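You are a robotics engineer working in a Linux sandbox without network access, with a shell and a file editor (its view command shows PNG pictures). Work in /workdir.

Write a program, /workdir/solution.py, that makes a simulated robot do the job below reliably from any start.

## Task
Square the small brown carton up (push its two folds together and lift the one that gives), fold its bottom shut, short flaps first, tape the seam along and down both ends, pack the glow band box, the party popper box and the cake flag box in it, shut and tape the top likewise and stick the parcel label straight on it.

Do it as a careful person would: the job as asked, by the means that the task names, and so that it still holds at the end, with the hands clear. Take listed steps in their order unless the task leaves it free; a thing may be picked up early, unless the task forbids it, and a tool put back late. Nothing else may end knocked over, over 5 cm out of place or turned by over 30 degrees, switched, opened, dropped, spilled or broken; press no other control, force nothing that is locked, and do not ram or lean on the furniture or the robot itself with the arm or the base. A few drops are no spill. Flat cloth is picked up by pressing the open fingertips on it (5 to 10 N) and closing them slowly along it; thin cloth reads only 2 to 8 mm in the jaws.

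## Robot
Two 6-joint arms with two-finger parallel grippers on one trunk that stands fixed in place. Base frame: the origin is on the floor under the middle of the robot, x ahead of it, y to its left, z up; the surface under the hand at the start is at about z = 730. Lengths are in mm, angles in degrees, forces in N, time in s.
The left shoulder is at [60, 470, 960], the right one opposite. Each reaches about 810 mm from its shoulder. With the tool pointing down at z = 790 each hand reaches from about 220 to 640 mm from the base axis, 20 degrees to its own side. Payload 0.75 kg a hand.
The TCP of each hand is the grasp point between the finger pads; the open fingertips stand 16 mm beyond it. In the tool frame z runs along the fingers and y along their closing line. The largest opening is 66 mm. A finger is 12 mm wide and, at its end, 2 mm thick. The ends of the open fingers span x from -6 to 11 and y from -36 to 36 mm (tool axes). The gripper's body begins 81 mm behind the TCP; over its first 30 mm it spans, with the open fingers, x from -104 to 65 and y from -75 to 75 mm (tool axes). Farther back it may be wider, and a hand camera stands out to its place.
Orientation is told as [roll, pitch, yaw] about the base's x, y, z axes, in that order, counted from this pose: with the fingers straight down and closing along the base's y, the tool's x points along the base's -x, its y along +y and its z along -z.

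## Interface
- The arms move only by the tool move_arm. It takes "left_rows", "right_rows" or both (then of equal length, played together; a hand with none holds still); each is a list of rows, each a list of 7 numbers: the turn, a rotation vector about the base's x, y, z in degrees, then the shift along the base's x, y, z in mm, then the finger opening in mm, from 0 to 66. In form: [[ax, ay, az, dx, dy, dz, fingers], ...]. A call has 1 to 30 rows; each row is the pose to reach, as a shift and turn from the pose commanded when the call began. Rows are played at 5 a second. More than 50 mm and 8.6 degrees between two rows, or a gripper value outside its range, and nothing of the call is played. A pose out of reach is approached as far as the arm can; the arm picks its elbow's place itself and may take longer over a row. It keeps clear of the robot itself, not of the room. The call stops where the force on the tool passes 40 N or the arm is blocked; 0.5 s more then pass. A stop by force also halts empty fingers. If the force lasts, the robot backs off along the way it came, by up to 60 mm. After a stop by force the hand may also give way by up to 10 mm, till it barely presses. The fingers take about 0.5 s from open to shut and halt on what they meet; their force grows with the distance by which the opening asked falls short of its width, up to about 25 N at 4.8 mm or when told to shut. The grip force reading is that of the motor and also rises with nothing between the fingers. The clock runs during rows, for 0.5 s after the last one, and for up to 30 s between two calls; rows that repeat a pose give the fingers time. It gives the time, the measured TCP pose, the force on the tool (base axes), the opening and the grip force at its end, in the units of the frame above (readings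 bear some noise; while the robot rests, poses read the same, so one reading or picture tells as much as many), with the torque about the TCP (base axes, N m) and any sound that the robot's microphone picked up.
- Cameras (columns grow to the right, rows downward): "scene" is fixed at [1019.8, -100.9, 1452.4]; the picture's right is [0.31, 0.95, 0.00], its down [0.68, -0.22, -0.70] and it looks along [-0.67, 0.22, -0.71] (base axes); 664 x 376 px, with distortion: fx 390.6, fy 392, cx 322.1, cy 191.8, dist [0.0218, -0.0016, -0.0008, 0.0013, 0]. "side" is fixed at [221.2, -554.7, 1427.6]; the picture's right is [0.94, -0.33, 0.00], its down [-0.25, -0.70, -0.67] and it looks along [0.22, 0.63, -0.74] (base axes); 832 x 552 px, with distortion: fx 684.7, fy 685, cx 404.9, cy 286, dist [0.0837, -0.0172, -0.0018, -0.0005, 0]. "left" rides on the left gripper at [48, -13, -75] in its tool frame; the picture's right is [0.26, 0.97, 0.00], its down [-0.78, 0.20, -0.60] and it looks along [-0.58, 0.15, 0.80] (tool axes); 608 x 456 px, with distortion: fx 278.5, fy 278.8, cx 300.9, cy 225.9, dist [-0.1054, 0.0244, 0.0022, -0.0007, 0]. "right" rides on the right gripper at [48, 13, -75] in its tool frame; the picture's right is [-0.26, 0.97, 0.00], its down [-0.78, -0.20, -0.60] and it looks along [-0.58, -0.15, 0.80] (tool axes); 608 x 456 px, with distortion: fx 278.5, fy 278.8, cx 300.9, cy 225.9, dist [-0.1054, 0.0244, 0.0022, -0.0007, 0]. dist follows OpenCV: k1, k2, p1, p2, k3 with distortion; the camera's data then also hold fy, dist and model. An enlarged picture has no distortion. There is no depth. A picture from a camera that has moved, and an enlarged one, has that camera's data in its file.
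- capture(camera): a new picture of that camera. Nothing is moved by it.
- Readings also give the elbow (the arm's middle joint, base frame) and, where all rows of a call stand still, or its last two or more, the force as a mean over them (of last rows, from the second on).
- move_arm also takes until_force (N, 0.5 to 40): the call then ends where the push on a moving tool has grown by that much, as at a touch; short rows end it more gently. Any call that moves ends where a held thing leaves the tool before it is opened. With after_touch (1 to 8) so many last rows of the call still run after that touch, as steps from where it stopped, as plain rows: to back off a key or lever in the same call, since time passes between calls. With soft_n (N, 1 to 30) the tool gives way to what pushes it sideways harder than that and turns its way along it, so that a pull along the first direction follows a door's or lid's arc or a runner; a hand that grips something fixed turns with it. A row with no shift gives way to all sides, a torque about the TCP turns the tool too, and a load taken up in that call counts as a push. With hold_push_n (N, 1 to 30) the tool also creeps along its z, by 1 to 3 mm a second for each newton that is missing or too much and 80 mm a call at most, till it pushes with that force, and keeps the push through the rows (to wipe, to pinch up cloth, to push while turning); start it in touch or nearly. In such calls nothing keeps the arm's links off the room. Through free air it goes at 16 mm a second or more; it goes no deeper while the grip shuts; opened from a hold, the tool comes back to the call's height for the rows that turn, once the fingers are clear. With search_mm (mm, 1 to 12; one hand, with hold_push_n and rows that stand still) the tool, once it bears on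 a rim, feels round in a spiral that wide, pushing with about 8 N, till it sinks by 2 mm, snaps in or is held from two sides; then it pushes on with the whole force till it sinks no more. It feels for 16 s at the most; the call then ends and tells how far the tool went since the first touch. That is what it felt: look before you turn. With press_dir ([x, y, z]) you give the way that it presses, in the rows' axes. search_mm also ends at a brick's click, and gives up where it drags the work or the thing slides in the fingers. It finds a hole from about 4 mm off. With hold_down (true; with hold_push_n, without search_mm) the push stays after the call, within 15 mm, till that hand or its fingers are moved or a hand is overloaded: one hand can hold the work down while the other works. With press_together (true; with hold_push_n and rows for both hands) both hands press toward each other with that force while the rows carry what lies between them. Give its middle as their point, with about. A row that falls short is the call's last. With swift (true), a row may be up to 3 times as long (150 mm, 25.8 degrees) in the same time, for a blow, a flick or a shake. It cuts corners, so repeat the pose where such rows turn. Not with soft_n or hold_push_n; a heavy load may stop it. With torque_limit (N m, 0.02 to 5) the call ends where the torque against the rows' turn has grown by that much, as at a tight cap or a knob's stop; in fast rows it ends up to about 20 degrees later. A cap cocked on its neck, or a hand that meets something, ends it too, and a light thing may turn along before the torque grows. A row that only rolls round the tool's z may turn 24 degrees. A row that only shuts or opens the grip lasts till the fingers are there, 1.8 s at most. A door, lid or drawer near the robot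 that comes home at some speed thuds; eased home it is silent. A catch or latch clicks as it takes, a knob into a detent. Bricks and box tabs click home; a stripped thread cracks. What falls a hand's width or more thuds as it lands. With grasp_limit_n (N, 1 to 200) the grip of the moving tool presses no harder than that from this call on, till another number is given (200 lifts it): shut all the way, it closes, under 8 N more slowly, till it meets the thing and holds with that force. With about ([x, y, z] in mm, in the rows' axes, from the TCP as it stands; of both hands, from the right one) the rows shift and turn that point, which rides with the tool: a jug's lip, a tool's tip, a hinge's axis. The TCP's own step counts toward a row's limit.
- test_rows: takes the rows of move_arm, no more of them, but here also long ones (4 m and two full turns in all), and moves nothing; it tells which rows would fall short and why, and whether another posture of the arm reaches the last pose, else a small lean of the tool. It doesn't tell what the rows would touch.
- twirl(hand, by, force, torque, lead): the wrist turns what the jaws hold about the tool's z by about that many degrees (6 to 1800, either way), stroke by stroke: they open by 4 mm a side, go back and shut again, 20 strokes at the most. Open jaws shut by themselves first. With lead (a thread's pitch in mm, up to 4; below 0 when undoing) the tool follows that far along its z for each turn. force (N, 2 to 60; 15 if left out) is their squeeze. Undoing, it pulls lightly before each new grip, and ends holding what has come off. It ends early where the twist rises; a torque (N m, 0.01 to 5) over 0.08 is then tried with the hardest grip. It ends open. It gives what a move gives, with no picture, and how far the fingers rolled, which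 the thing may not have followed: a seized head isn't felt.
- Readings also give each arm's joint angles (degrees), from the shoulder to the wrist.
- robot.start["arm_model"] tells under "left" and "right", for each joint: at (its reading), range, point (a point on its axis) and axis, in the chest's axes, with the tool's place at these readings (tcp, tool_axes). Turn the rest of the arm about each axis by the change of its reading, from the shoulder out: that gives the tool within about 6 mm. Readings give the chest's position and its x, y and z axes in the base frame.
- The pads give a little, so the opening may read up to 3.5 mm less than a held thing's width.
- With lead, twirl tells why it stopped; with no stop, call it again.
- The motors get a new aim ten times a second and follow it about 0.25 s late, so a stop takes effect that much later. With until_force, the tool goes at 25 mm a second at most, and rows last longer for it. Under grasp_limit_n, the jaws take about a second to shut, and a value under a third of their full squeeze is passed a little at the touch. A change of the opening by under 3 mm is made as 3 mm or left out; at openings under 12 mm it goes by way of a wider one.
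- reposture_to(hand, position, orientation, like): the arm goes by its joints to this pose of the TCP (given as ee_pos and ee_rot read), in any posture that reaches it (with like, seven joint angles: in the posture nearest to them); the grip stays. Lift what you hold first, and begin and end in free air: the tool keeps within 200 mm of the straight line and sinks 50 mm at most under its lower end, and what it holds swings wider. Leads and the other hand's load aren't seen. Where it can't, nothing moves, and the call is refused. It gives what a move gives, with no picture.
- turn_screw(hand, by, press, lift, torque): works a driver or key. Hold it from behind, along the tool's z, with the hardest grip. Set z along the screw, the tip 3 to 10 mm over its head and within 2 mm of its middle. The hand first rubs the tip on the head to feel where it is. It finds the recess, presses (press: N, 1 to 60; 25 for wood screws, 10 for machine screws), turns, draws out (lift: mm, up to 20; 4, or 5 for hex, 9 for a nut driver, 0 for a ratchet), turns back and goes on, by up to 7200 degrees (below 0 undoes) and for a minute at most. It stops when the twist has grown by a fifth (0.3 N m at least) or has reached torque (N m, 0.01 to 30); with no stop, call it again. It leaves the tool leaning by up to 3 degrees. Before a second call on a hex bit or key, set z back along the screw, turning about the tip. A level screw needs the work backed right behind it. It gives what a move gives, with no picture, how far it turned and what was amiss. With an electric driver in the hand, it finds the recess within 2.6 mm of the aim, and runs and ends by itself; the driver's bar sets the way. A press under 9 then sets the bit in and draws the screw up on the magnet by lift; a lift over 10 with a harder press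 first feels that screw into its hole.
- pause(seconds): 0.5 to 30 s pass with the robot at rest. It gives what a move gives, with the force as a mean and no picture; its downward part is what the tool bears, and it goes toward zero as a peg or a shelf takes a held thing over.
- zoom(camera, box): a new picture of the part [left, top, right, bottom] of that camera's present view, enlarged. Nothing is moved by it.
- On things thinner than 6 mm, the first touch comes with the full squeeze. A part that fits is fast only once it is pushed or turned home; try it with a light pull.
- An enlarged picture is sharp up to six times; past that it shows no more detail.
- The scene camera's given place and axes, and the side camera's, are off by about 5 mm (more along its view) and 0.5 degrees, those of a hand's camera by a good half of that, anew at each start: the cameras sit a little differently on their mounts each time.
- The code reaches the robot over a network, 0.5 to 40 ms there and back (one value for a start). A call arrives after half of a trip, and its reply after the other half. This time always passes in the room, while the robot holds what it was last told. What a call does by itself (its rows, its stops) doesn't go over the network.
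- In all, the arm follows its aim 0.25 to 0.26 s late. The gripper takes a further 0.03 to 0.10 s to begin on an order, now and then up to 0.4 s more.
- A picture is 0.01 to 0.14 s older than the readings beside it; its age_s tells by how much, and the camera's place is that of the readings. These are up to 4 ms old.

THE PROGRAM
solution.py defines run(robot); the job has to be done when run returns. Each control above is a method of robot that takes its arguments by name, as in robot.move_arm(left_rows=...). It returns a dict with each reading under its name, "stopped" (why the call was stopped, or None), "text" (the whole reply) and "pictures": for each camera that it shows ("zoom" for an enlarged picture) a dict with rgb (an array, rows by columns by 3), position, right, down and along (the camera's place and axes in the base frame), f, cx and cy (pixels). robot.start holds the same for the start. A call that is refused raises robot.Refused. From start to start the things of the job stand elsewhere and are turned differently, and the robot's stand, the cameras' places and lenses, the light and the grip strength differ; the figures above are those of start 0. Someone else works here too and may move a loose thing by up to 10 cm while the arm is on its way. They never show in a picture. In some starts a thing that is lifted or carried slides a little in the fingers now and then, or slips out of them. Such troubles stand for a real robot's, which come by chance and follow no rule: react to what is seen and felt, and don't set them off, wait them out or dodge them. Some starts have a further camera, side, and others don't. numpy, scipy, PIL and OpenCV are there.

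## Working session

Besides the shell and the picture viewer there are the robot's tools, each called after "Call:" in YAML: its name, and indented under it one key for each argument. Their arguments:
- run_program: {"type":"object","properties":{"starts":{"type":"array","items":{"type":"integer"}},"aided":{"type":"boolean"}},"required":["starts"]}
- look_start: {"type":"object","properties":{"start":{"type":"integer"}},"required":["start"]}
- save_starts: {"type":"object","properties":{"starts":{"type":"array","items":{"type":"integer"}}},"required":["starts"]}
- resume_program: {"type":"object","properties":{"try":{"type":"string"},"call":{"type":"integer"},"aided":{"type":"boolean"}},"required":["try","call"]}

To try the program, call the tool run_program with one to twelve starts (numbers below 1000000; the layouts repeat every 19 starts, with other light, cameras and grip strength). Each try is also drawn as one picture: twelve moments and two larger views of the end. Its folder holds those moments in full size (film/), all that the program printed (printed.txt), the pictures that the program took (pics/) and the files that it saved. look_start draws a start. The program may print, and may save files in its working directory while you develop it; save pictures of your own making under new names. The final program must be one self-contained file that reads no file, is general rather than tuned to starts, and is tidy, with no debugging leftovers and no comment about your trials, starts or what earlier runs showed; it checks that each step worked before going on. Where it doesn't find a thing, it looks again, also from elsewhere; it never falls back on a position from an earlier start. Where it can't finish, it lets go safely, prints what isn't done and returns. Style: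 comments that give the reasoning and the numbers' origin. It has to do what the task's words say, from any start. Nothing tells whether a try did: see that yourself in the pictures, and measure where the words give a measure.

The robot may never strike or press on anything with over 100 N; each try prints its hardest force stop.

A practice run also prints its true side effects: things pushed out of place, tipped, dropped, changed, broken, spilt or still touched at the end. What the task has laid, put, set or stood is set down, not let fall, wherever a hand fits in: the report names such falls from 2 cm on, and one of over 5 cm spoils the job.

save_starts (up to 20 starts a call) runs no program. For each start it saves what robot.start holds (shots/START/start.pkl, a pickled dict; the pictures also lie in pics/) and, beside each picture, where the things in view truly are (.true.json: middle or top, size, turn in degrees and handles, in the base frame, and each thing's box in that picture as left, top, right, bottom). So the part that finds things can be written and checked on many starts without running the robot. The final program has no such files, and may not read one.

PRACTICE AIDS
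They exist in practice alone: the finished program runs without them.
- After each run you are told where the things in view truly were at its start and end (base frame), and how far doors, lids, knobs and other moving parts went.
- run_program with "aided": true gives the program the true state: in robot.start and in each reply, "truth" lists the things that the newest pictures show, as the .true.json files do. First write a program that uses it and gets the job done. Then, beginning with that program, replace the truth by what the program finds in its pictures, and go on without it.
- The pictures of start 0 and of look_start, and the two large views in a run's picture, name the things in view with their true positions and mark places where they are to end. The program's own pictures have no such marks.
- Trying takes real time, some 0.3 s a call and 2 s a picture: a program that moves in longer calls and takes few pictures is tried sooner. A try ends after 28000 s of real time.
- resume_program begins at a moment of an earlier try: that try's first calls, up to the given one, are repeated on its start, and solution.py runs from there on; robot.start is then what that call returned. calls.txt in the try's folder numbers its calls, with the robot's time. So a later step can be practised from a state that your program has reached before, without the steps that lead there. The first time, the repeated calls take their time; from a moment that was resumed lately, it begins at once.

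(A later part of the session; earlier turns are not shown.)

Call:
run_program:
  starts: [1013,1014,1015,1016,1017,1018]

```text
start 1013: the program ran to its end; ended at 1257 s after 673 calls; force stops 0; side effects: none; picture: runs/115_start1013/film.png
truly, at the start (base frame, mm): small brown carton middle [344.0, 94.0, 732.0], turned -84.0 degrees; glow band box middle [448.0, -300.0, 757.0], turned -82.0 degrees; small brown carton inside top [300.0, 89.0, 808.0], turned -84.0 degrees; party popper box middle [474.0, 324.0, 760.0], turned 90.0 degrees; cake flag box middle [559.0, 324.0, 755.0], turned 90.0 degrees; parcel label middle [359.0, 324.0, 814.0], turned 90.0 degrees; small brown carton back bottom flap middle [273.0, -65.0, 741.0], turned to 0.0 degrees (shut 90.0, open 0.0); small brown carton back wall middle [361.0, -55.0, 741.0], turned to 178.0 degrees (shut 90.0, open 0.0); label feeder middle [333.0, 324.0, 776.0], turned 90.0 degrees; small brown carton front bottom flap middle [256.0, 84.0, 732.0], turned to 0.0 degrees (shut 90.0, open 0.0); small brown carton left bottom flap middle [256.0, 120.0, 738.0], turned to 0.0 degrees (shut 90.0, open 0.0); small brown carton left wall middle [340.0, 129.0, 738.0], turned to 2.0 degrees (shut 90.0, open 0.0); small brown carton back top flap middle [449.0, -45.0, 741.0], turned to 0.0 degrees (shut 90.0, open 0.0); small brown carton right top flap middle [449.0, -80.0, 734.0], turned to -0.0 degrees (shut 90.0, open 0.0); small brown carton front top flap middle [432.0, 104.0, 732.0], turned to 0.0 degrees (shut 90.0, open 0.0); small brown carton left top flap middle [425.0, 138.0, 738.0], turned to 0.0 degrees (shut 90.0, open 0.0)
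truly, at the end (base frame, mm): small brown carton middle [444.0, -50.0, 782.0], turned -121.0 degrees; glow band box middle [339.0, 16.0, 755.0], turned 56.0 degrees; small brown carton inside top [378.0, -11.0, 738.0], turned -121.0 degrees; party popper box middle [371.0, -72.0, 758.0], turned -120.0 degrees; cake flag box middle [425.0, 27.0, 753.0], turned -120.0 degrees; parcel label middle [351.0, 5.0, 835.0], turned 149.0 degrees; small brown carton left top flap middle [416.0, 51.0, 829.0], turned to 90.0 degrees (shut 90.0, open 0.0); small brown carton back top flap middle [343.0, 7.0, 833.0], turned to 90.3 degrees (shut 90.0, open 0.0); small brown carton right top flap middle [339.0, -75.0, 829.0], turned to 90.0 degrees (shut 90.0, open 0.0); small brown carton front top flap middle [411.0, -31.0, 833.0], turned to 90.3 degrees (shut 90.0, open 0.0); small brown carton back wall middle [311.0, 26.0, 782.0], turned to 91.2 degrees (shut 90.0, open 0.0); small brown carton right wall middle [320.0, -108.0, 782.0], turned to 88.8 degrees (shut 90.0, open 0.0); small brown carton left wall middle [435.0, 84.0, 782.0], turned to 88.8 degrees (shut 90.0, open 0.0); label feeder middle [334.0, 324.0, 776.0], turned 90.0 degrees; small brown carton left bottom flap middle [416.0, 51.0, 735.0], turned to 89.7 degrees (shut 90.0, open 0.0); small brown carton back bottom flap middle [343.0, 7.0, 732.0], turned to 90.0 degrees (shut 90.0, open 0.0)
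truly, parts that move: small brown carton back bottom flap turns from 90 (shut) to 0 (open) degrees: 0 at the start, 0 to 90.3 on the way, 90 at the end; small brown carton back wall turns from 90 (shut) to 0 (open) degrees: 178 at the start, 45 to 178 on the way, 91.2 at the end; small brown carton front bottom flap turns from 90 (shut) to 0 (open) degrees: 0 at the start, 0 to 90.3 on the way, 90 at the end; small brown carton left bottom flap turns from 90 (shut) to 0 (open) degrees: 0 at the start, 0 to 132.3 on the way, 89.7 at the end; small brown carton left wall turns from 90 (shut) to 0 (open) degrees: 2 at the start, 2 to 135 on the way, 88.8 at the end; small brown carton back top flap turns from 90 (shut) to 0 (open) degrees: 0 at the start, -21.9 to 90.3 on the way, 90.3 at the end; small brown carton right top flap turns from 90 (shut) to 0 (open) degrees: -0 at the start, -1.4 to 129.8 on the way, 90 at the end; small brown carton front top flap turns from 90 (shut) to 0 (open) degrees: 0 at the start, -23 to 90.3 on the way, 90.3 at the end
The parcel is packed, taped and labelled.

start 1014: the program ran to its end; ended at 1236 s after 647 calls; force stops 0; side effects: none; picture: runs/115_start1014/film.png
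truly, at the start (base frame, mm): small brown carton middle [380.0, 105.0, 732.0], turned -90.0 degrees; glow band box middle [350.0, -225.0, 757.0], turned 0.0 degrees; small brown carton inside top [335.0, 105.0, 808.0], turned -90.0 degrees; party popper box middle [360.0, 335.0, 760.0], turned -90.0 degrees; cake flag box middle [275.0, 335.0, 755.0], turned -90.0 degrees; parcel label middle [475.0, 335.0, 814.0], turned -90.0 degrees; order board middle [400.0, 335.0, 734.0], turned -90.0 degrees; label feeder middle [501.0, 335.0, 776.0], turned -90.0 degrees; small brown carton back bottom flap middle [291.0, -45.0, 741.0], turned to 0.0 degrees (shut 90.0, open 0.0); small brown carton right bottom flap middle [295.0, -80.0, 734.0], turned to -0.0 degrees (shut 90.0, open 0.0); small brown carton back wall middle [380.0, -45.0, 741.0], turned to 178.0 degrees (shut 90.0, open 0.0); small brown carton right wall middle [380.0, -80.0, 734.0], turned to 2.0 degrees (shut 90.0, open 0.0); small brown carton front bottom flap middle [291.0, 105.0, 732.0], turned to 0.0 degrees (shut 90.0, open 0.0); yellow birthday t-shirt middle [350.0, 619.0, 758.0], its own corners (two of the hem, then the upper outer ends) [[287.0, 637.0, 732.0], [316.0, 550.0, 732.0], [346.0, 523.0, 731.0], [306.0, 701.0, 731.0]], the middle of its top edge [450.0, 598.0, 732.0], 20% lying open; small brown carton left wall middle [380.0, 140.0, 738.0], turned to 2.0 degrees (shut 90.0, open 0.0); small brown carton left bottom flap middle [295.0, 140.0, 738.0], turned to 0.0 degrees (shut 90.0, open 0.0)
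truly, at the end (base frame, mm): small brown carton middle [429.0, -4.0, 782.0], turned -98.0 degrees; glow band box middle [306.0, 8.0, 755.0], turned -97.0 degrees; small brown carton inside top [353.0, 6.0, 738.0], turned -98.0 degrees; party popper box middle [371.0, -54.0, 758.0], turned 84.0 degrees; cake flag box middle [379.0, 57.0, 753.0], turned 84.0 degrees; parcel label middle [381.0, -1.0, 835.0], turned 173.0 degrees; small brown carton right top flap middle [341.0, -70.0, 829.0], turned to 90.0 degrees (shut 90.0, open 0.0); small brown carton left top flap middle [364.0, 75.0, 829.0], turned to 90.0 degrees (shut 90.0, open 0.0); small brown carton back top flap middle [314.0, 4.0, 833.0], turned to 90.3 degrees (shut 90.0, open 0.0); small brown carton front top flap middle [391.0, 1.0, 833.0], turned to 90.3 degrees (shut 90.0, open 0.0); small brown carton right wall middle [338.0, -108.0, 782.0], turned to 87.5 degrees (shut 90.0, open 0.0); small brown carton left wall middle [367.0, 113.0, 782.0], turned to 87.5 degrees (shut 90.0, open 0.0); small brown carton back wall middle [276.0, 9.0, 782.0], turned to 92.5 degrees (shut 90.0, open 0.0); small brown carton right bottom flap middle [341.0, -70.0, 735.0], turned to 89.7 degrees (shut 90.0, open 0.0); small brown carton left bottom flap middle [364.0, 75.0, 735.0], turned to 89.7 degrees (shut 90.0, open 0.0); red tape gun middle [412.0, -344.0, 768.0], turned 0.0 degrees
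truly, parts that move: small brown carton back bottom flap turns from 90 (shut) to 0 (open) degrees: 0 at the start, -0.9 to 90.3 on the way, 90 at the end; small brown carton right bottom flap turns from 90 (shut) to 0 (open) degrees: -0 at the start, -0 to 114 on the way, 89.7 at the end; small brown carton back wall turns from 90 (shut) to 0 (open) degrees: 178 at the start, 45 to 178 on the way, 92.5 at the end; small brown carton right wall turns from 90 (shut) to 0 (open) degrees: 2 at the start, 2 to 135 on the way, 87.5 at the end; small brown carton front bottom flap turns from 90 (shut) to 0 (open) degrees: 0 at the start, -1 to 90.3 on the way, 90 at the end; small brown carton left wall turns from 90 (shut) to 0 (open) degrees: 2 at the start, 2 to 135 on the way, 87.5 at the end; small brown carton left bottom flap turns from 90 (shut) to 0 (open) degrees: 0 at the start, 0 to 124.2 on the way, 89.7 at the end; small brown carton left top flap turns from 90 (shut) to 0 (open) degrees: 0 at the start, -1.2 to 118.6 on the way, 90 at the end
The parcel is packed, taped and labelled.

start 1015: the program ran to its end; ended at 1204 s after 674 calls; force stops 0; side effects: none; picture: runs/115_start1015/film.png
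truly, at the start (base frame, mm): small brown carton middle [380.0, 105.0, 732.0], turned -90.0 degrees; glow band box middle [516.0, -326.0, 757.0], turned -103.0 degrees; small brown carton inside top [335.0, 105.0, 808.0], turned -90.0 degrees; party popper box middle [360.0, 335.0, 760.0], turned -90.0 degrees; cake flag box middle [275.0, 335.0, 755.0], turned -90.0 degrees; parcel label middle [475.0, 335.0, 814.0], turned -90.0 degrees; label feeder middle [501.0, 335.0, 776.0], turned -90.0 degrees; order board middle [400.0, 335.0, 734.0], turned -90.0 degrees; small brown carton back bottom flap middle [291.0, -45.0, 741.0], turned to 0.0 degrees (shut 90.0, open 0.0); small brown carton back wall middle [380.0, -45.0, 741.0], turned to 178.0 degrees (shut 90.0, open 0.0); yellow birthday t-shirt middle [350.0, 619.0, 758.0], its own corners (two of the hem, then the upper outer ends) [[287.0, 637.0, 732.0], [316.0, 550.0, 732.0], [346.0, 523.0, 731.0], [306.0, 701.0, 731.0]], the middle of its top edge [450.0, 598.0, 732.0], 20% lying open; small brown carton front bottom flap middle [291.0, 105.0, 732.0], turned to 0.0 degrees (shut 90.0, open 0.0); small brown carton left bottom flap middle [295.0, 140.0, 738.0], turned to 0.0 degrees (shut 90.0, open 0.0); small brown carton back top flap middle [469.0, -45.0, 741.0], turned to 0.0 degrees (shut 90.0, open 0.0); small brown carton left wall middle [380.0, 140.0, 738.0], turned to 2.0 degrees (shut 90.0, open 0.0); small brown carton left top flap middle [465.0, 140.0, 738.0], turned to 0.0 degrees (shut 90.0, open 0.0)
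truly, at the end (base frame, mm): small brown carton middle [426.0, 0.0, 782.0], turned -96.0 degrees; glow band box middle [304.0, 12.0, 755.0], turned 87.0 degrees; small brown carton inside top [350.0, 8.0, 738.0], turned -96.0 degrees; party popper box middle [369.0, -50.0, 758.0], turned 85.0 degrees; cake flag box middle [376.0, 63.0, 753.0], turned 85.0 degrees; parcel label middle [384.0, 2.0, 835.0], turned 175.0 degrees; small brown carton right top flap middle [341.0, -67.0, 829.0], turned to 90.0 degrees (shut 90.0, open 0.0); small brown carton left top flap middle [358.0, 79.0, 829.0], turned to 90.0 degrees (shut 90.0, open 0.0); small brown carton back top flap middle [311.0, 8.0, 833.0], turned to 90.3 degrees (shut 90.0, open 0.0); small brown carton front top flap middle [388.0, 4.0, 833.0], turned to 90.3 degrees (shut 90.0, open 0.0); small brown carton right wall middle [338.0, -105.0, 782.0], turned to 88.5 degrees (shut 90.0, open 0.0); small brown carton left wall middle [361.0, 117.0, 782.0], turned to 88.5 degrees (shut 90.0, open 0.0); small brown carton back wall middle [273.0, 12.0, 782.0], turned to 91.5 degrees (shut 90.0, open 0.0); small brown carton left bottom flap middle [358.0, 79.0, 735.0], turned to 89.7 degrees (shut 90.0, open 0.0); small brown carton back bottom flap middle [311.0, 8.0, 732.0], turned to 90.0 degrees (shut 90.0, open 0.0); small brown carton front bottom flap middle [388.0, 4.0, 732.0], turned to 90.0 degrees (shut 90.0, open 0.0)
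truly, parts that move: small brown carton back bottom flap turns from 90 (shut) to 0 (open) degrees: 0 at the start, 0 to 90.3 on the way, 90 at the end; small brown carton back wall turns from 90 (shut) to 0 (open) degrees: 178 at the start, 45 to 178 on the way, 91.5 at the end; small brown carton front bottom flap turns from 90 (shut) to 0 (open) degrees: 0 at the start, 0 to 90.3 on the way, 90 at the end; small brown carton left bottom flap turns from 90 (shut) to 0 (open) degrees: 0 at the start, 0 to 129.5 on the way, 89.7 at the end; small brown carton back top flap turns from 90 (shut) to 0 (open) degrees: 0 at the start, -22.3 to 90.3 on the way, 90.3 at the end; small brown carton left wall turns from 90 (shut) to 0 (open) degrees: 2 at the start, 2 to 135 on the way, 88.5 at the end; small brown carton left top flap turns from 90 (shut) to 0 (open) degrees: 0 at the start, -0.3 to 120 on the way, 90 at the end; small brown carton front top flap turns from 90 (shut) to 0 (open) degrees: 0 at the start, -23.1 to 90.3 on the way, 90.3 at the end
The parcel is packed, taped and labelled.

start 1016: the program ran to its end; ended at 314 s after 166 calls; force stops 0; side effects: none; picture: runs/115_start1016/film.png
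truly, at the start (base frame, mm): small brown carton middle [394.0, 90.0, 732.0], turned -87.0 degrees; glow band box middle [338.0, -221.0, 757.0], turned 3.0 degrees; small brown carton inside top [349.0, 88.0, 808.0], turned -87.0 degrees; party popper box middle [470.0, 355.0, 760.0], turned 80.0 degrees; cake flag box middle [554.0, 340.0, 755.0], turned 80.0 degrees; parcel label middle [357.0, 375.0, 814.0], turned 80.0 degrees; label feeder middle [331.0, 379.0, 776.0], turned 80.0 degrees; order board middle [430.0, 362.0, 734.0], turned 80.0 degrees; small brown carton back bottom flap middle [312.0, -63.0, 741.0], turned to 0.0 degrees (shut 90.0, open 0.0); small brown carton back wall middle [400.0, -59.0, 741.0], turned to 178.0 degrees (shut 90.0, open 0.0); yellow birthday t-shirt middle [350.0, 619.0, 758.0], its own corners (two of the hem, then the upper outer ends) [[287.0, 637.0, 732.0], [316.0, 550.0, 732.0], [346.0, 523.0, 731.0], [306.0, 701.0, 731.0]], the middle of its top edge [450.0, 598.0, 732.0], 20% lying open; small brown carton front bottom flap middle [305.0, 86.0, 732.0], turned to 0.0 degrees (shut 90.0, open 0.0); small brown carton left bottom flap middle [307.0, 122.0, 738.0], turned to 0.0 degrees (shut 90.0, open 0.0); small brown carton back top flap middle [489.0, -55.0, 741.0], turned to 0.0 degrees (shut 90.0, open 0.0); small brown carton left wall middle [392.0, 126.0, 738.0], turned to 2.0 degrees (shut 90.0, open 0.0); small brown carton front top flap middle [482.0, 94.0, 732.0], turned to 0.0 degrees (shut 90.0, open 0.0)
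truly, at the end (base frame, mm): small brown carton middle [359.0, 14.0, 732.0], turned -110.0 degrees; glow band box middle [338.0, -221.0, 757.0], turned 3.0 degrees; small brown carton inside top [317.0, 29.0, 808.0], turned -110.0 degrees; party popper box middle [470.0, 355.0, 760.0], turned 80.0 degrees; cake flag box middle [554.0, 340.0, 755.0], turned 80.0 degrees; parcel label middle [357.0, 375.0, 814.0], turned 80.0 degrees; small brown carton left wall middle [393.0, 109.0, 808.0], turned to 81.4 degrees (shut 90.0, open 0.0); small brown carton left bottom flap middle [313.0, 138.0, 808.0], turned to 0.0 degrees (shut 90.0, open 0.0); small brown carton right wall middle [317.0, -102.0, 808.0], turned to 81.4 degrees (shut 90.0, open 0.0); small brown carton right bottom flap middle [237.0, -73.0, 807.0], turned to -0.0 degrees (shut 90.0, open 0.0); small brown carton left top flap middle [473.0, 80.0, 808.0], turned to 0.0 degrees (shut 90.0, open 0.0); small brown carton back wall middle [351.0, -7.0, 884.0], turned to 98.6 degrees (shut 90.0, open 0.0); small brown carton back bottom flap middle [268.0, 23.0, 884.0], turned to 0.0 degrees (shut 90.0, open 0.0); small brown carton back top flap middle [435.0, -37.0, 884.0], turned to 0.0 degrees (shut 90.0, open 0.0); label feeder middle [331.0, 379.0, 776.0], turned 80.0 degrees; order board middle [430.0, 362.0, 734.0], turned 80.0 degrees
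truly, parts that move: small brown carton back bottom flap turns from 90 (shut) to 0 (open) degrees: 0 at the start, 0 to 0 on the way, 0 at the end; small brown carton back wall turns from 90 (shut) to 0 (open) degrees: 178 at the start, 47.6 to 178 on the way, 98.6 at the end; small brown carton front bottom flap turns from 90 (shut) to 0 (open) degrees: 0 at the start, 0 to 0 on the way, 0 at the end; small brown carton left bottom flap turns from 90 (shut) to 0 (open) degrees: 0 at the start, 0 to 0 on the way, 0 at the end; small brown carton back top flap turns from 90 (shut) to 0 (open) degrees: 0 at the start, 0 to 0 on the way, 0 at the end; small brown carton left wall turns from 90 (shut) to 0 (open) degrees: 2 at the start, 2 to 132.4 on the way, 81.4 at the end; small brown carton front top flap turns from 90 (shut) to 0 (open) degrees: 0 at the start, 0 to 0.3 on the way, 0.3 at the end; small brown carton left top flap turns from 90 (shut) to 0 (open) degrees: 0 at the start, 0 to 0 on the way, 0 at the end
Trouble with standing it bottom up: right hand out of reach, approached as far as the arm can: row 2 (row 2: the arm would meet the robot's body; short by 20.0 mm and 0.0 degrees)
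Trouble with standing it bottom up: right hand out of reach, approached as far as the arm can: row 2 (row 2: the arm would meet the robot's body; short by 18.0 mm and 0.0 degrees)
Trouble with standing it bottom up: right hand out of reach, approached as far as the arm can: row 2 (row 2: the arm would meet the robot's body; short by 17.0 mm and 0.0 degrees)
Trouble with standing it bottom up: right hand out of reach, approached as far as the arm can: row 2 (row 2: the arm would meet the robot's body; short by 18.0 mm and 0.0 degrees)
Not done: standing it bottom up, folding the short bottom flaps, shutting the bottom, taping the bottom, turning it round, taping the rest of the bottom, turning it over, spreading the top flaps, packing the glow band box, packing the party popper box, packing the cake flag box, folding the short top flaps, shutting the top, taping the top, turning it round, taping the rest of the top, taking the label, sticking it on

start 1017: the program ran to its end; ended at 1218 s after 642 calls; force stops 0; side effects: none; picture: runs/115_start1017/film.png
truly, at the start (base frame, mm): small brown carton middle [347.0, 59.0, 732.0], turned -102.0 degrees; glow band box middle [312.0, -261.0, 757.0], turned -11.0 degrees; small brown carton inside top [303.0, 68.0, 808.0], turned -102.0 degrees; party popper box middle [320.0, 323.0, 760.0], turned -86.0 degrees; cake flag box middle [236.0, 317.0, 755.0], turned -86.0 degrees; parcel label middle [435.0, 331.0, 814.0], turned -86.0 degrees; small brown carton back wall middle [317.0, -88.0, 741.0], turned to 178.0 degrees (shut 90.0, open 0.0); small brown carton back bottom flap middle [230.0, -70.0, 741.0], turned to 0.0 degrees (shut 90.0, open 0.0); small brown carton front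 bottom flap middle [260.0, 77.0, 732.0], turned to 0.0 degrees (shut 90.0, open 0.0); small brown carton left bottom flap middle [271.0, 111.0, 738.0], turned to 0.0 degrees (shut 90.0, open 0.0); small brown carton left wall middle [354.0, 94.0, 738.0], turned to 2.0 degrees (shut 90.0, open 0.0); small brown carton back top flap middle [404.0, -106.0, 741.0], turned to 0.0 degrees (shut 90.0, open 0.0); small brown carton front top flap middle [434.0, 41.0, 732.0], turned to 0.0 degrees (shut 90.0, open 0.0); small brown carton left top flap middle [437.0, 77.0, 738.0], turned to 0.0 degrees (shut 90.0, open 0.0); label feeder middle [461.0, 332.0, 776.0], turned -86.0 degrees; order board middle [360.0, 326.0, 734.0], turned -86.0 degrees
truly, at the end (base frame, mm): small brown carton middle [425.0, 1.0, 782.0], turned -96.0 degrees; glow band box middle [304.0, 11.0, 755.0], turned -96.0 degrees; small brown carton inside top [349.0, 9.0, 738.0], turned -96.0 degrees; party popper box middle [366.0, -48.0, 758.0], turned 84.0 degrees; cake flag box middle [371.0, 66.0, 753.0], turned 86.0 degrees; parcel label middle [379.0, 3.0, 835.0], turned 174.0 degrees; small brown carton left top flap middle [358.0, 79.0, 829.0], turned to 90.0 degrees (shut 90.0, open 0.0); small brown carton right top flap middle [340.0, -67.0, 829.0], turned to 90.0 degrees (shut 90.0, open 0.0); small brown carton back top flap middle [310.0, 7.0, 833.0], turned to 90.3 degrees (shut 90.0, open 0.0); small brown carton front top flap middle [387.0, 5.0, 833.0], turned to 90.3 degrees (shut 90.0, open 0.0); small brown carton left wall middle [360.0, 117.0, 782.0], turned to 87.7 degrees (shut 90.0, open 0.0); small brown carton right wall middle [337.0, -105.0, 782.0], turned to 87.7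 degrees (shut 90.0, open 0.0); small brown carton back wall middle [272.0, 11.0, 782.0], turned to 92.3 degrees (shut 90.0, open 0.0); small brown carton left bottom flap middle [358.0, 79.0, 735.0], turned to 89.7 degrees (shut 90.0, open 0.0); small brown carton back bottom flap middle [310.0, 7.0, 732.0], turned to 90.0 degrees (shut 90.0, open 0.0); small brown carton front bottom flap middle [387.0, 5.0, 732.0], turned to 90.0 degrees (shut 90.0, open 0.0)
truly, parts that move: small brown carton back wall turns from 90 (shut) to 0 (open) degrees: 178 at the start, 45 to 178 on the way, 92.3 at the end; small brown carton back bottom flap turns from 90 (shut) to 0 (open) degrees: 0 at the start, 0 to 90.3 on the way, 90 at the end; small brown carton front bottom flap turns from 90 (shut) to 0 (open) degrees: 0 at the start, 0 to 90.3 on the way, 90 at the end; small brown carton left bottom flap turns from 90 (shut) to 0 (open) degrees: 0 at the start, 0 to 131.8 on the way, 89.7 at the end; small brown carton left wall turns from 90 (shut) to 0 (open) degrees: 2 at the start, 2 to 135 on the way, 87.7 at the end; small brown carton back top flap turns from 90 (shut) to 0 (open) degrees: 0 at the start, -23.2 to 90.3 on the way, 90.3 at the end; small brown carton front top flap turns from 90 (shut) to 0 (open) degrees: 0 at the start, -24 to 90.3 on the way, 90.3 at the end; small brown carton left top flap turns from 90 (shut) to 0 (open) degrees: 0 at the start, 0 to 123.3 on the way, 90 at the end
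The parcel is packed, taped and labelled.

start 1018: the program ran to its end; ended at 1176 s after 639 calls; force stops 0; side effects: none; picture: runs/115_start1018/film.png
truly, at the start (base frame, mm): small brown carton middle [395.0, 79.0, 732.0], turned -78.0 degrees; glow band box middle [411.0, -374.0, 757.0], turned 0.0 degrees; small brown carton inside top [351.0, 70.0, 808.0], turned -78.0 degrees; party popper box middle [422.0, 317.0, 760.0], turned -86.0 degrees; cake flag box middle [338.0, 311.0, 755.0], turned -86.0 degrees; parcel label middle [537.0, 325.0, 814.0], turned -86.0 degrees; small brown carton back bottom flap middle [338.0, -86.0, 741.0], turned to 0.0 degrees (shut 90.0, open 0.0); small brown carton right bottom flap middle [349.0, -119.0, 734.0], turned to -0.0 degrees (shut 90.0, open 0.0); small brown carton front bottom flap middle [308.0, 61.0, 732.0], turned to 0.0 degrees (shut 90.0, open 0.0); small brown carton back wall middle [425.0, -68.0, 741.0], turned to 178.0 degrees (shut 90.0, open 0.0); small brown carton left bottom flap middle [304.0, 96.0, 738.0], turned to 0.0 degrees (shut 90.0, open 0.0); label feeder middle [563.0, 326.0, 776.0], turned -86.0 degrees; order board middle [462.0, 320.0, 734.0], turned -86.0 degrees; small brown carton right wall middle [432.0, -102.0, 734.0], turned to 2.0 degrees (shut 90.0, open 0.0); small brown carton left wall middle [388.0, 113.0, 738.0], turned to 2.0 degrees (shut 90.0, open 0.0); small brown carton left top flap middle [471.0, 131.0, 738.0], turned to 0.0 degrees (shut 90.0, open 0.0)
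truly, at the end (base frame, mm): small brown carton middle [434.0, -4.0, 782.0], turned -96.0 degrees; glow band box middle [310.0, 5.0, 755.0], turned -97.0 degrees; small brown carton inside top [358.0, 4.0, 738.0], turned -96.0 degrees; party popper box middle [375.0, -54.0, 758.0], turned 85.0 degrees; cake flag box middle [386.0, 61.0, 753.0], turned 85.0 degrees; parcel label middle [391.0, -5.0, 835.0], turned 175.0 degrees; small brown carton right top flap middle [348.0, -72.0, 829.0], turned to 90.0 degrees (shut 90.0, open 0.0); small brown carton left top flap middle [367.0, 74.0, 829.0], turned to 90.0 degrees (shut 90.0, open 0.0); small brown carton back top flap middle [319.0, 3.0, 833.0], turned to 90.3 degrees (shut 90.0, open 0.0); small brown carton front top flap middle [396.0, 0.0, 833.0], turned to 90.3 degrees (shut 90.0, open 0.0); small brown carton right wall middle [345.0, -110.0, 782.0], turned to 88.0 degrees (shut 90.0, open 0.0); small brown carton left wall middle [369.0, 112.0, 782.0], turned to 88.0 degrees (shut 90.0, open 0.0); small brown carton back wall middle [281.0, 7.0, 782.0], turned to 92.0 degrees (shut 90.0, open 0.0); small brown carton right bottom flap middle [348.0, -72.0, 735.0], turned to 89.7 degrees (shut 90.0, open 0.0); small brown carton left bottom flap middle [367.0, 74.0, 735.0], turned to 89.7 degrees (shut 90.0, open 0.0); small brown carton back bottom flap middle [319.0, 3.0, 732.0], turned to 90.0 degrees (shut 90.0, open 0.0)
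truly, parts that move: small brown carton back bottom flap turns from 90 (shut) to 0 (open) degrees: 0 at the start, 0 to 90.3 on the way, 90 at the end; small brown carton right bottom flap turns from 90 (shut) to 0 (open) degrees: -0 at the start, -0 to 126.9 on the way, 89.7 at the end; small brown carton front bottom flap turns from 90 (shut) to 0 (open) degrees: 0 at the start, 0 to 90.3 on the way, 90 at the end; small brown carton back wall turns from 90 (shut) to 0 (open) degrees: 178 at the start, 45 to 178 on the way, 92 at the end; small brown carton left bottom flap turns from 90 (shut) to 0 (open) degrees: 0 at the start, 0 to 130.2 on the way, 89.7 at the end; small brown carton right wall turns from 90 (shut) to 0 (open) degrees: 2 at the start, 2 to 135 on the way, 88 at the end; small brown carton left wall turns from 90 (shut) to 0 (open) degrees: 2 at the start, 2 to 135 on the way, 88 at the end; small brown carton left top flap turns from 90 (shut) to 0 (open) degrees: 0 at the start, -0.1 to 121.1 on the way, 90 at the end
The parcel is packed, taped and labelled.
```

```bash
cd /workdir && sed -n 145,232p w/job.py && sed -n 354,576p w/job.py
```

```text
    def arrive(self, stop, flipped=(), name='carton'):
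        """Approach a stop, and make sure that no one has moved the thing while the arms were on their way."""
        before = self.things[name]
        self.approach(stop, flipped)
        if not self.still_there(name, *(HANDS if name == 'carton' else stop)):
            if name == 'carton':
                self.see_carton()
            else:
                self.see(name, *stop, 90)
            if norm(self.things[name].centre - before.centre) > 8:
                raise Trouble(f'someone has moved the {name}')
            self.approach(stop, flipped)


# ---------------------------------------------------------------- the job

# Where the carton stands for folding, taping and packing: both hands reach all round it there.
SPOT = vec(350, 0, 0)


def drag_stop(carton, height):
    """Open fingertips of both hands over the flat carton, which is 9 and 13 mm high there."""
    c = vec(*carton.place, TABLE + height)
    return {'left': (*tip(c + 135 * carton.u + 9 * Z, lean(carton.az + 180, 0)), 50),
            'right': (*tip(c - 115 * carton.u + 13 * Z, lean(carton.az, 0)), 50)}


class Squaring:
    """The hands' poses while the flat carton is pushed open from its present shear.

    The left fold stays on the table, with the lower long wall (220). The right fold gives: it rises on the short wall
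    (150), with a corner of the right fingertips in the groove between its two layers of card. Meanwhile the whole
    carton is let slide to the right, which keeps the hands apart and in reach. `felt` is what touch has added to sight.

    Of a pose, gap is its distance from the fold (below 0 it presses), and up its height over the usual one."""

    # The corner of a fingertip that meets the fold.
    CORNER = (-5, 0, 16)

    def __init__(self, carton, slide):
        self.carton, self.slide, self.felt = carton, slide, {h: np.zeros(3) for h in HANDS}

    def fold(self, shear):
        """The left fold, which stays on the table."""
        carton = self.carton
        gone = np.diff(np.interp([carton.shear, shear], [15, 75], [0, self.slide]))[0]
        return vec(*carton.place, TABLE) + (110 + 75 * cos(carton.shear) - gone) * carton.u

    def notch(self, shear):
        """The right fold."""
        return self.fold(shear) - (220 + 150 * cos(shear)) * self.carton.u + 150 * sin(shear) * Z

    def left(self, shear, gap=-2., up=1., force=0., down=0.):
        """The left fingertips as a stop on the table. The hand leans back as the wall before it rises."""
        u, tilt = self.carton.u, np.interp(shear, [45, 100], [20, 60])
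        place = self.fold(shear) + (gap + 3.5 * sin(shear)) * u + (12 * sin(tilt) + up) * Z + self.felt['left']
        push = -force * cos(min(shear, 45)) * u - down * Z
        return {'left': (*tip(place, lean(self.carton.az + 180, tilt), self.CORNER), 50, push)}

    def right(self, shear, gap=-2., up=1., force=0., slant=None):
        """The right fingertips push along the short wall at first, and ever more from above as it comes upright."""
        u, slant = self.carton.u, min(shear, 45) if slant is None else slant
        place = self.notch(shear) - gap * u + up * Z + self.felt['right']
        push = force * (cos(slant) * u - sin(slant) * Z)
        return {'right': (*tip(place, lean(self.carton.az, 22), self.CORNER), 50, push)}

    def top(self, shear, force=0., up=0.):
        """The left fingertips flat on the upper wall."""
        place = self.notch(shear) + 180 * self.carton.u + (5 + up + self.felt['left'][2]) * Z
        return {'left': (*tip(place, lean(self.carton.az + 180, 10), (2, 0, 16)), 50, -force * Z)}

    def both(self, shear, gap=-2., up=1., force=0.):
        return {**self.left(shear, gap, up, force), **self.right(shear, gap, up, force)}

    def result(self):
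        return self.carton.but(place=self.fold(90) - 110 * self.carton.u, shear=90.)


def clamp_stop(c, az, rolled, hold, gap, force=0., up=0.):
    """Flat fingertips against both ends of the carton (227.5 long outside), which has been rolled away from the robot
    by that angle. hold is where they bear on the end walls. The hands start 45 degrees back, to share out the quarter
    turn."""
    M, stop = Rz(az - 90) @ Ry(rolled), {}
    for h, s in SIDE.items():
        place = c + M @ vec(hold[0], s * (113.7 + gap), hold[1]) + up * Z
        stop[h] = (*tip(place, M @ Ry(-45) @ lean(-90 * s, 80), (-4, 0, 16)), 50, -s * force * heading(az))
    return stop

    def squaring_room(self, plan):
        """The least room for the hands while squaring and then lifting the carton, and for its flaps (253 x 372)."""
        carton, done = plan.carton, plan.result()
        way = [plan.both(carton.shear, 7)] + [plan.both(a) for a in (20, 45, 60, 75, 90) if a > carton.shear]
        way += [plan.left(90, 12, 8), plan.left(90, 20, 40), plan.top(135)]
        rim = np.array(lattice((-127, 0, 127), (-185, -90, 90, 185), [0], 0), float)
        rim = moved(rim, vec(*carton.place, TABLE + 4), Rz(carton.az - 90))
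        rim = np.vstack([rim, rim + vec(0, 0, 60, 0)])
        sheet = gaps(rim, self.blocks('table', 'carton')).min() if carton.shear < 15 else 99
        return min(self.ease(way), sheet, self.ease([clamp_stop(done.c, done.az, 0, (-12, 35), 15)], HANDS) + 4)

    def best_squaring(self, cartons):
        """The plan with the most room, up to 20; after that, the one that begins nearest and ends in the middle."""
        def merit(plan):
            far = norm(plan.carton.place - self.carton.place) + abs(plan.carton.az - self.carton.az)
            askew = norm(plan.result().place - (370, -10)) + 3 * abs(plan.carton.az - 88) + plan.slide
            return min(self.squaring_room(plan), 20) - far / 100 - askew / 25
        return max((Squaring(carton, slide) for carton in cartons for slide in (100, 120, 140)), key=merit)

    def drag(self, goal):
        """Slide the flat carton under the fingertips of both hands. Told to go 6 too deep, the soft arms press with a
        few newtons; what they trail behind is made up at the end."""
        start = self.carton
        between = [start.but(place=start.place + k * (goal.place - start.place), az=start.az + k * (goal.az - start.az))
                   for k in (.25, .5, .75, 1)]
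        self.approach(drag_stop(start, 40))
        if not self.still_there('carton', *HANDS):
            return self.see_carton()
        self.move([drag_stop(start, 12), drag_stop(start, -6)], step=10)
        pressed = {h: self.error(h) for h in HANDS}
        self.move([drag_stop(carton, -6) for carton in between], step=10)
        behind = {h: (self.error(h) - pressed[h]) * (X + Y) for h in HANDS}
        self.move([{h: (self.goal(h)[0] - behind[h],) for h in HANDS}, drag_stop(goal, 4), drag_stop(goal, 50)],
                  step=12)
        self.see_carton(place=goal.place, az=goal.az)

    def square(self):
        """Drag the flat carton to where there is room, if need be, and push it open."""
        self.see_carton()
        # The fold is two layers of 3.5, so its groove lies about 3 over the table; further tries aim beside that.
        for height in (3.1, 2.2, 3.8, 1.4):
            if self.carton.shear < 15:
                goal = self.best_squaring(self.carton.but(place=(x, y), az=az) for x in range(324, 461, 32)
                                          for y in range(-20, 61, 20) for az in range(60, 121, 12))
                for size in (1, .5):
                    near = itertools.product(*((0, -by * size, by * size) for by in (16, 10, 6)))
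                    goal = self.best_squaring(goal.carton.but(place=goal.carton.place + (x, y), az=goal.carton.az + az)
                                              for x, y, az in near)
                for _ in range(3):
                    if self.squaring_room(self.best_squaring([self.carton])) > min(12, self.squaring_room(goal) - 3):
                        break
                    self.drag(goal.carton)
            self.push_open(self.best_squaring([self.carton]), height)
            if self.carton.shear > 78:
                return
        raise Trouble('the carton does not stay open')

    def pinch_folds(self, plan, height):
        """Take the flat carton by its folds and start the right one upward. The groove has to be met within a
        millimetre, which sight can't give, so table and folds are felt first."""
        u, deep = plan.carton.u, dict.fromkeys(HANDS, .5)
        self.move([plan.both(2, 7, 14)], step=8)
        # Beside the folds, go down till both hands are held up by more than their free error: that is the table.
        for _ in range(4):
            self.move([{**plan.left(2, 7, -deep['left']), **plan.right(2, 7, -deep['right'] - .7)}], step=8)
            table = {h: self.error(h)[2] - deep[h] for h in HANDS}
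            if min(self.error(h)[2] for h in HANDS) > 2.6:
                break
            deep = {h: max(deep[h], 3.3 - table[h]) for h in HANDS}
        plan.felt = {h: table[h] * Z + (9 + self.error('left') @ u) * u for h in HANDS}
        # Pushing, the right fingertips ride up or down. Touch the fold anew till they stay at the height wanted.
        asked = height - 1.5
        for _ in range(5):
            self.move([{**plan.left(2, up=-1, down=4), **plan.right(2, gap, asked)} for gap in (10, -5)], step=3)
            plan.felt['right'] += (3 + self.error('right') @ u) * u
            self.move([{**plan.left(2, -2, -1, 9, 6), **plan.right(2, -2, asked, 15)}], step=3)
            miss = asked + self.error('right')[2] - height
            if abs(miss) < 1.2:
                break
            asked -= np.clip(.7 * miss, -1.5, 1.5)
        self.move([{**plan.left(a, -2, -1, force, 6), **plan.right(a, -2, asked, 20)}
                   for a, force in ((4, 12), (10, 14))], step=4)

    def push_open(self, plan, height):
        """Push the folds together till the carton is square, and bend it on so that it springs back to square."""
        start, u = plan.carton.shear, plan.carton.u
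        if self.squaring_room(plan) < -3:
            raise Trouble('there is no room to square the carton')
        self.approach(plan.both(start, 7, 40))
        if not self.still_there('carton', *HANDS):
            return self.see_carton()
        if start < 15:
            self.pinch_folds(plan, height)
        else:
            self.move([plan.both(start, 12, 4), plan.both(start, 7), plan.both(start, force=3),
                       plan.both(start, force=8)], step=4)
        at = max(start, 10)
        for angles in ((15, 20), (25, 30, 35, 40, 45), (50, 55, 60, 65, 70), (75, 80, 85, 90)):
            # Hands that are held 7 wider apart than planned mean that the fold isn't rising. Don't crush it.
            if at < 50 and (self.error('right') - self.error('left')) @ u > 7:
                self.move([plan.both(at, 4, 10), plan.both(at, 7, 60)], step=15)
                return self.see_carton()
            # The creases need less push as the wall's lever grows.
            way = [plan.both(a, force=np.interp(a, [15, 45, 75], [20, 12, 8])) for a in angles if a > at]
            if way:
                self.move(way, step=4 if angles[0] < 20 else 8)
                at = angles[-1]
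        # The right hand holds the carton just past square while the left one moves onto the upper wall. That presses it
        # on to 135 degrees, which takes the set out of the creases, and lets it come back slowly.
        self.move([plan.right(95, 0, force=10, slant=60), plan.right(104, 2, force=19, slant=88)], step=8)
        self.move([plan.left(90, 12, 8), plan.left(90, 54, 175), plan.top(104, up=20)], step=20)
        self.move([plan.top(104, 8), {**plan.top(112, 14), **plan.right(112, 2, force=6, slant=90)},
                   {**plan.top(116, 14), **plan.right(112, 10, 20)}], step=5)
        self.move([{**plan.top(125, 12), **plan.right(100, 30, 50)}] + [plan.top(135, 10)] * 8, step=6)
        self.move([plan.top(a, force) for a, force in ((130, 7), (120, 6), (110, 5), (100, 3), (92, 1))]
                  + [plan.top(88, up=60)], step=8)
        self.see_carton(place=plan.result().place, shear=88.)

    # ------------------------------------------------------------ turning the carton

    def roll(self, goal, hold, height):
        """Lift the carton between flat fingertips, roll it a quarter turn away from the robot, and set it down. At that
        height of its middle, its flaps swing clear of the table. 16 N hold it without denting it."""
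        start = self.carton

        def at(k, z, gap=0., force=16. + 2 * self.again, up=0.):
            place = start.place + k * (goal.place - start.place)
            return clamp_stop(vec(*place, z), start.az + k * (goal.az - start.az), 90 * k, hold, gap - slack, force, up)

        low, end, slack = start.c[2], goal.c[2], 0.
        self.arrive(at(0, low, 25, 0, 60), flipped=HANDS)
        self.maybe = [start, goal]
        self.move([at(0, low, 15, 0)])
        self.settle(*HANDS)
        # Take up the slack till the hands just touch the walls, so that the squeeze is the one that is meant.
        for _ in range(3):
            self.move([at(0, low)], step=4)
            slack += np.clip((self.error('right') - self.error('left')) @ start.u / 2, -1, 2.5)
        self.move([at(k, height) for k in np.linspace(0, 1, 15)] + [at(1, end + 15)], step=20)
        self.move([at(1, end - 1), at(1, end - 1, 0, 0), at(1, end, 7 + slack, 0), at(1, end, 15, 0, 15)], step=4)
        self.move([at(1, end, 30, 0, 45), at(1, end, 45, 0, 110)])
        self.see_turned(goal)

    def see_turned(self, goal):
        self.carton = goal
        self.see_carton()
        if self.carton.lying != goal.lying:
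            raise Trouble('the carton has not turned')

    def stand_up(self):
        """The flaps that face the robot come up; they are the bottom."""
        if self.carton.lying:
            if self.carton.shear < 70:
                self.square()
            self.roll(Carton(SPOT - 15 * X, 81.), (-12, 35), 915)

    def turn_over(self):
        """Two quarter turns. The first sets the carton far out, so that its open end, facing the robot, is in reach.
        Seen from that end, what little shear the card has kept goes the other way."""
        if not self.carton.lower:
            self.roll(Carton((470, 10), 90., lying=True, shear=180 - self.carton.shear, lower=90.), (-48, 12), 895)
        if self.carton.lying:
            self.set_upright()

    def set_upright(self):
        """Pinch both short top flaps and turn them up, with the carton's lowest edge 18 over the table."""
        start, goal = self.carton, Carton(SPOT + 10 * X, 85., shear=self.carton.shear, lower=90.)

        def at(k, opening, lift=0., back=0., up=0.):
            M = Rz(start.az + k * (goal.az - start.az) - 90) @ Ry(90 * k)
            height = lift + 78.5 * cos(90 * k) + 52 * sin(90 * k)
            c = vec(*(start.place + k * (goal.place - start.place)), TABLE + height)
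            R = M @ lean(0, 59)
            return {h: (c + M @ vec(-110, s * 111.7, 20) - back * R[:, 2] + up * Z, R, opening)
                    for h, s in SIDE.items()}

        self.arrive(at(0, 40, back=55, up=30))
        self.maybe = [start, goal]
        self.move([at(0, 40, back=50), at(0, 40)], step=12)
        self.settle(*HANDS)
        self.move([at(0, 0), at(0, 0), at(0, 0)], grasp_limit_n=200)
        self.move([at(k, 0, 18) for k in np.linspace(0, 1, 13)], step=15)
        self.move([at(1, 0, -1)], step=5)
        self.move([at(1, 40, -1)] * 3 + [at(1, 40, up=50)], step=15)
        self.see_turned(goal)

    def shove(self, place, by):
        """Slide and turn the shut carton between the pads of two fingers. Both hands reach it only while the line
        between them lies within 45 degrees of the robot's y, so they go by its ends and its sides in turn."""
        def at(c, line, out, force=0., up=0.):
            stop = {}
            for h, s in SIDE.items():
                side, pad = s * heading(line), (1, s * 33, 16)
                R = tool(-sin(33) * side - cos(33) * Z, heading(line))
                stop[h] = (*tip(c + out * side + (32 + up) * Z, R, pad), 66, wrench(-force * side, R @ pad))
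            return stop

        for _ in range(6):
            start = self.carton
            quarters = int(np.ceil(((42 if by >= 0 else 48) - start.az) / 90))
            line, half = start.az + 90 * quarters, (113.5, 78.5)[quarters % 2]
            part, end = np.clip(by, min(0, 45 - line), max(0, 135 - line)), vec(*place[:2], start.c[2])
            self.arrive(at(start.c, line, half + 15, 0, 40))
            self.maybe = [start.but(az=start.az + k * part) for k in (0, .5, 1)]
            self.move([at(start.c, line, half + 12)], step=20)
            self.move([at(start.c, line, half, 7)], step=6)
            self.move([at(start.c + k * (end - start.c), line + k * part, half, 7) for k in np.linspace(0, 1, 10)],
                      step=20, twist=5)
            self.move([at(end, line + part, half), at(end, line + part, half + 10),
                       at(end, line + part, half + 8, 0, 40)], step=12)
            self.see_carton(place=end, az=start.az + part)
            by -= self.carton.az - start.az
            if abs(by) < 5 and norm(self.carton.place - place[:2]) < 20:
                self.note('carton', self.carton.but(az=self.carton.az % 180))
                return
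        raise Trouble('the carton does not turn')

    def turn_round(self):
        """Half a turn, to az = 84: turned by that little from the robot's y, the gun's stroke is easiest to reach."""
        self.shove(SPOT, 264 - self.carton.az)

    # ------------------------------------------------------------ flaps
```

```bash
cd /workdir && ls runs/115_start1016; sed -n 60,125p runs/115_start1016/calls.txt | cut -c1-150; sed -n '/^class Traveller/,$p' w/room.py
```

```text
calls.txt
film
film.png
pics
printed.txt
solution.py
60 114.7 s move_arm
61 114.7 s capture
62 114.7 s capture
63 116.5 s move_arm
64 117.8 s move_arm
65 119.5 s move_arm
66 122.4 s move_arm
67 123.1 s move_arm
68 123.2 s capture
69 123.2 s capture
70 126.6 s move_arm
71 126.6 s capture
72 126.6 s capture
73 128.2 s move_arm
74 129.4 s move_arm
75 130.1 s move_arm
76 130.8 s move_arm
77 132.9 s move_arm
78 134.2 s move_arm
79 136.0 s move_arm
80 138.1 s move_arm
81 140.6 s move_arm
82 142.9 s move_arm
83 144.9 s move_arm
84 146.4 s move_arm
85 150.5 s move_arm
86 154.0 s move_arm
87 159.1 s move_arm
88 164.6 s move_arm
89 167.1 s move_arm
90 167.8 s move_arm
91 167.8 s capture
92 167.8 s capture
93 172.5 s move_arm
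94 174.3 s reposture_to
95 176.2 s reposture_to
96 179.7 s move_arm
97 179.8 s capture
98 179.8 s capture
99 180.9 s move_arm
100 184.2 s move_arm
101 187.5 s move_arm
102 192.7 s move_arm
103 193.4 s reposture_to
104 194.2 s reposture_to
105 196.1 s reposture_to
106 197.9 s reposture_to
107 201.1 s move_arm
108 201.8 s move_arm
109 201.8 s capture
110 201.8 s capture
111 206.3 s move_arm
112 208.2 s reposture_to
113 210.1 s reposture_to
114 213.6 s move_arm
115 213.7 s capture
116 213.7 s capture
117 219.0 s move_arm
118 220.9 s reposture_to
119 222.7 s reposture_to
120 225.9 s move_arm
121 226.6 s move_arm
122 226.6 s capture
123 226.6 s capture
124 231.2 s move_arm
125 233.1 s reposture_to
class Traveller(Arms):
    """Arms that find their way between the things of the room."""

    # A high posture on the arm's own side, where the wrist can bend over.
    HUB = vec(20, 0, 115, 0, 30, 0)

    def __init__(self, robot):
        super().__init__(robot)
        # Besides table and stand, the arms keep out of the middle of the bench's far side, where the instruction card
        # has its place and the job needs no room.
        self.room = {'table': [Block((500, 0, TABLE - 50), np.eye(3), (1000, 2000, 100))],
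                     'stand': [Block((28, 0, 800), np.eye(3), (300, 1240, 66))],
                     'back of the bench': [Block((800, 0, 860), np.eye(3), (300, 600, 280))]}

    def blocks(self, *without):
        return [block for name, blocks in self.room.items() if name not in without for block in blocks]

    def balls(self, h, q):
        return arm_balls(h, q, self.grip[h] if self.load[h] is not None else 66, self.load[h])

    def ease(self, way, flipped=(), without=('table', 'carton'), blocks=None, fingers=True):
        """The least room that the stops of a way leave, toward things, each other and the joints' limits."""
        least, blocks = 99., self.blocks(*without) if blocks is None else blocks
        for stop in way:
            bodies = []
            for h, (p, R, opening, *_) in stop.items():
                q = solve(h, p, R, h in flipped)
                least = min(least, comfort(h, q))
                if q is not None:
                    bodies.append(arm_balls(h, q, opening if fingers else None))
            if bodies:
                least = min(least, gaps(np.vstack(bodies), blocks).min(), apart(*bodies) if len(bodies) > 1 else 99)
        return least

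    def route(self, h, goal, other, pace):
        """Joint postures from here to the goal that keep 20 mm off all things, or as far off as the ends do."""
        start, blocks = self.aim[h], self.blocks()
        ends = [self.balls(h, q) for q in (start, goal)]
        wanted = np.minimum(gaps(np.array(ends), blocks), 20) - 1.5
        wanted_other = min(20, *(apart(end, other) for end in ends)) - 1.5

        def raised(q, by):
            p, R = forward(h, q)
            return inverse(h, p + by, R, q)

        def detours():
            """The straight way, ways over the top, and at last ways at random."""
            yield []
            hub = np.r_[self.HUB[:3], (start[3:] + goal[3:]) / 2]
            for by in (50 * Z, 110 * Z, 110 * Z - 60 * SIGN[h] * Y, 180 * Z - 60 * SIGN[h] * Y):
                first, last = raised(start, by), raised(goal, by)
                yield from ([first], [last], [first, last], [first, hub, last])
            chance = np.random.default_rng(0)
            for _ in range(150):
                yield [q + chance.normal(0, 1, 6) * vec(12, 12, 15, 15, 8, 20)
                       for q in (start, (start + goal) / 2, goal)]

        for stations in detours():
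            if all(margin(q) > 5 and q[4] * goal[4] > 0 and comfort(h, q) > 0 for q in stations):
                path = [start]
                for q in stations + [goal]:
                    path += list(np.linspace(path[-1], q, int(np.abs(q - path[-1]).max() / pace) + 2)[1:])
                fine = np.array([self.balls(h, (a + b) / 2) for a, b in zip(path, path[1:])]
                                + [self.balls(h, q) for q in path])
                if (gaps(fine, blocks) > wanted).all() and apart(fine.reshape(-1, 4), other) > wanted_other:
        return None

    def travel(self, goals, openings=None):
        """Bring one arm or both to joint postures. A wrist that has to bend over does so at the hub, clear of all
        things."""
        bent = [h for h in goals if goals[h][4] * self.aim[h][4] < 0]
        if bent:
            hubs = {h: np.r_[self.HUB[:3], goals[h][3], 30 * np.sign(self.aim[h][4]), goals[h][5]] for h in bent}
            self.travel(hubs)
            for h in bent:
                self.jump(h, hubs[h] * vec(1, 1, 1, 1, -1, 1))
        # Friction alone can read as a force and stop a free move; it is then planned anew from there.
        for tries_left in (2, 1, 0):
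            try:
                self.play(self.journey(goals, {**self.grip, **(openings or {})}))
                break
            except Stopped:
                if not tries_left:
                    raise
        for h, q in goals.items():
            if self.unsure[h] or norm(self.error(h)) > 12:
                self.jump(h, q)

    def journey(self, goals, openings):
        """Rows for both arms' routes: played together if they keep 20 mm apart, else one arm waits. A loaded arm goes 5
        degrees a row instead of 7, so that its load doesn't swing."""
        pace = 7 if all(self.load[h] is None for h in goals) else 5
        for order in itertools.permutations(goals):
            at, paths = dict(self.aim), {}
            for h in order:
                paths[h] = self.route(h, goals[h], self.balls(OTHER[h], at[OTHER[h]]), pace)
                at[h] = goals[h]
            if all(path is not None for path in paths.values()):
                break
        else:
            raise Trouble('there is no free way for the arms')
        for h in goals:
            self.trim[h] = np.zeros(6)
        lengths = [len(paths[h]) for h in order]
        for delay in (0, lengths[0] // 2, lengths[0]):
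            rows = [{h: paths[h][np.clip(k - delay * n, 0, lengths[n] - 1)] for n, h in enumerate(order)}
                    for k in range(1, max(lengths[0], lengths[-1] + delay) + 1)]
            if len(order) == 1 or all(apart(*(self.balls(h, q) for h, q in row.items())) > 20 for row in rows):
                break
        return [{h: (q, openings[h] if 2 * k >= len(rows) else self.grip[h], np.zeros(6)) for h, q in row.items()}
                for k, row in enumerate(rows, 1)]

    def approach(self, stop, flipped=()):
        """Travel to a stop of a way."""
        goals = {h: solve(h, *stop[h][:2], h in flipped) for h in stop}
        for h, q in goals.items():
            if q is None or margin(q - self.offset[h]) < 2:
                raise Trouble(f'the {h} arm does not reach {np.round(stop[h][0])}')
        self.travel(goals, {h: stop[h][2] for h in stop})
```

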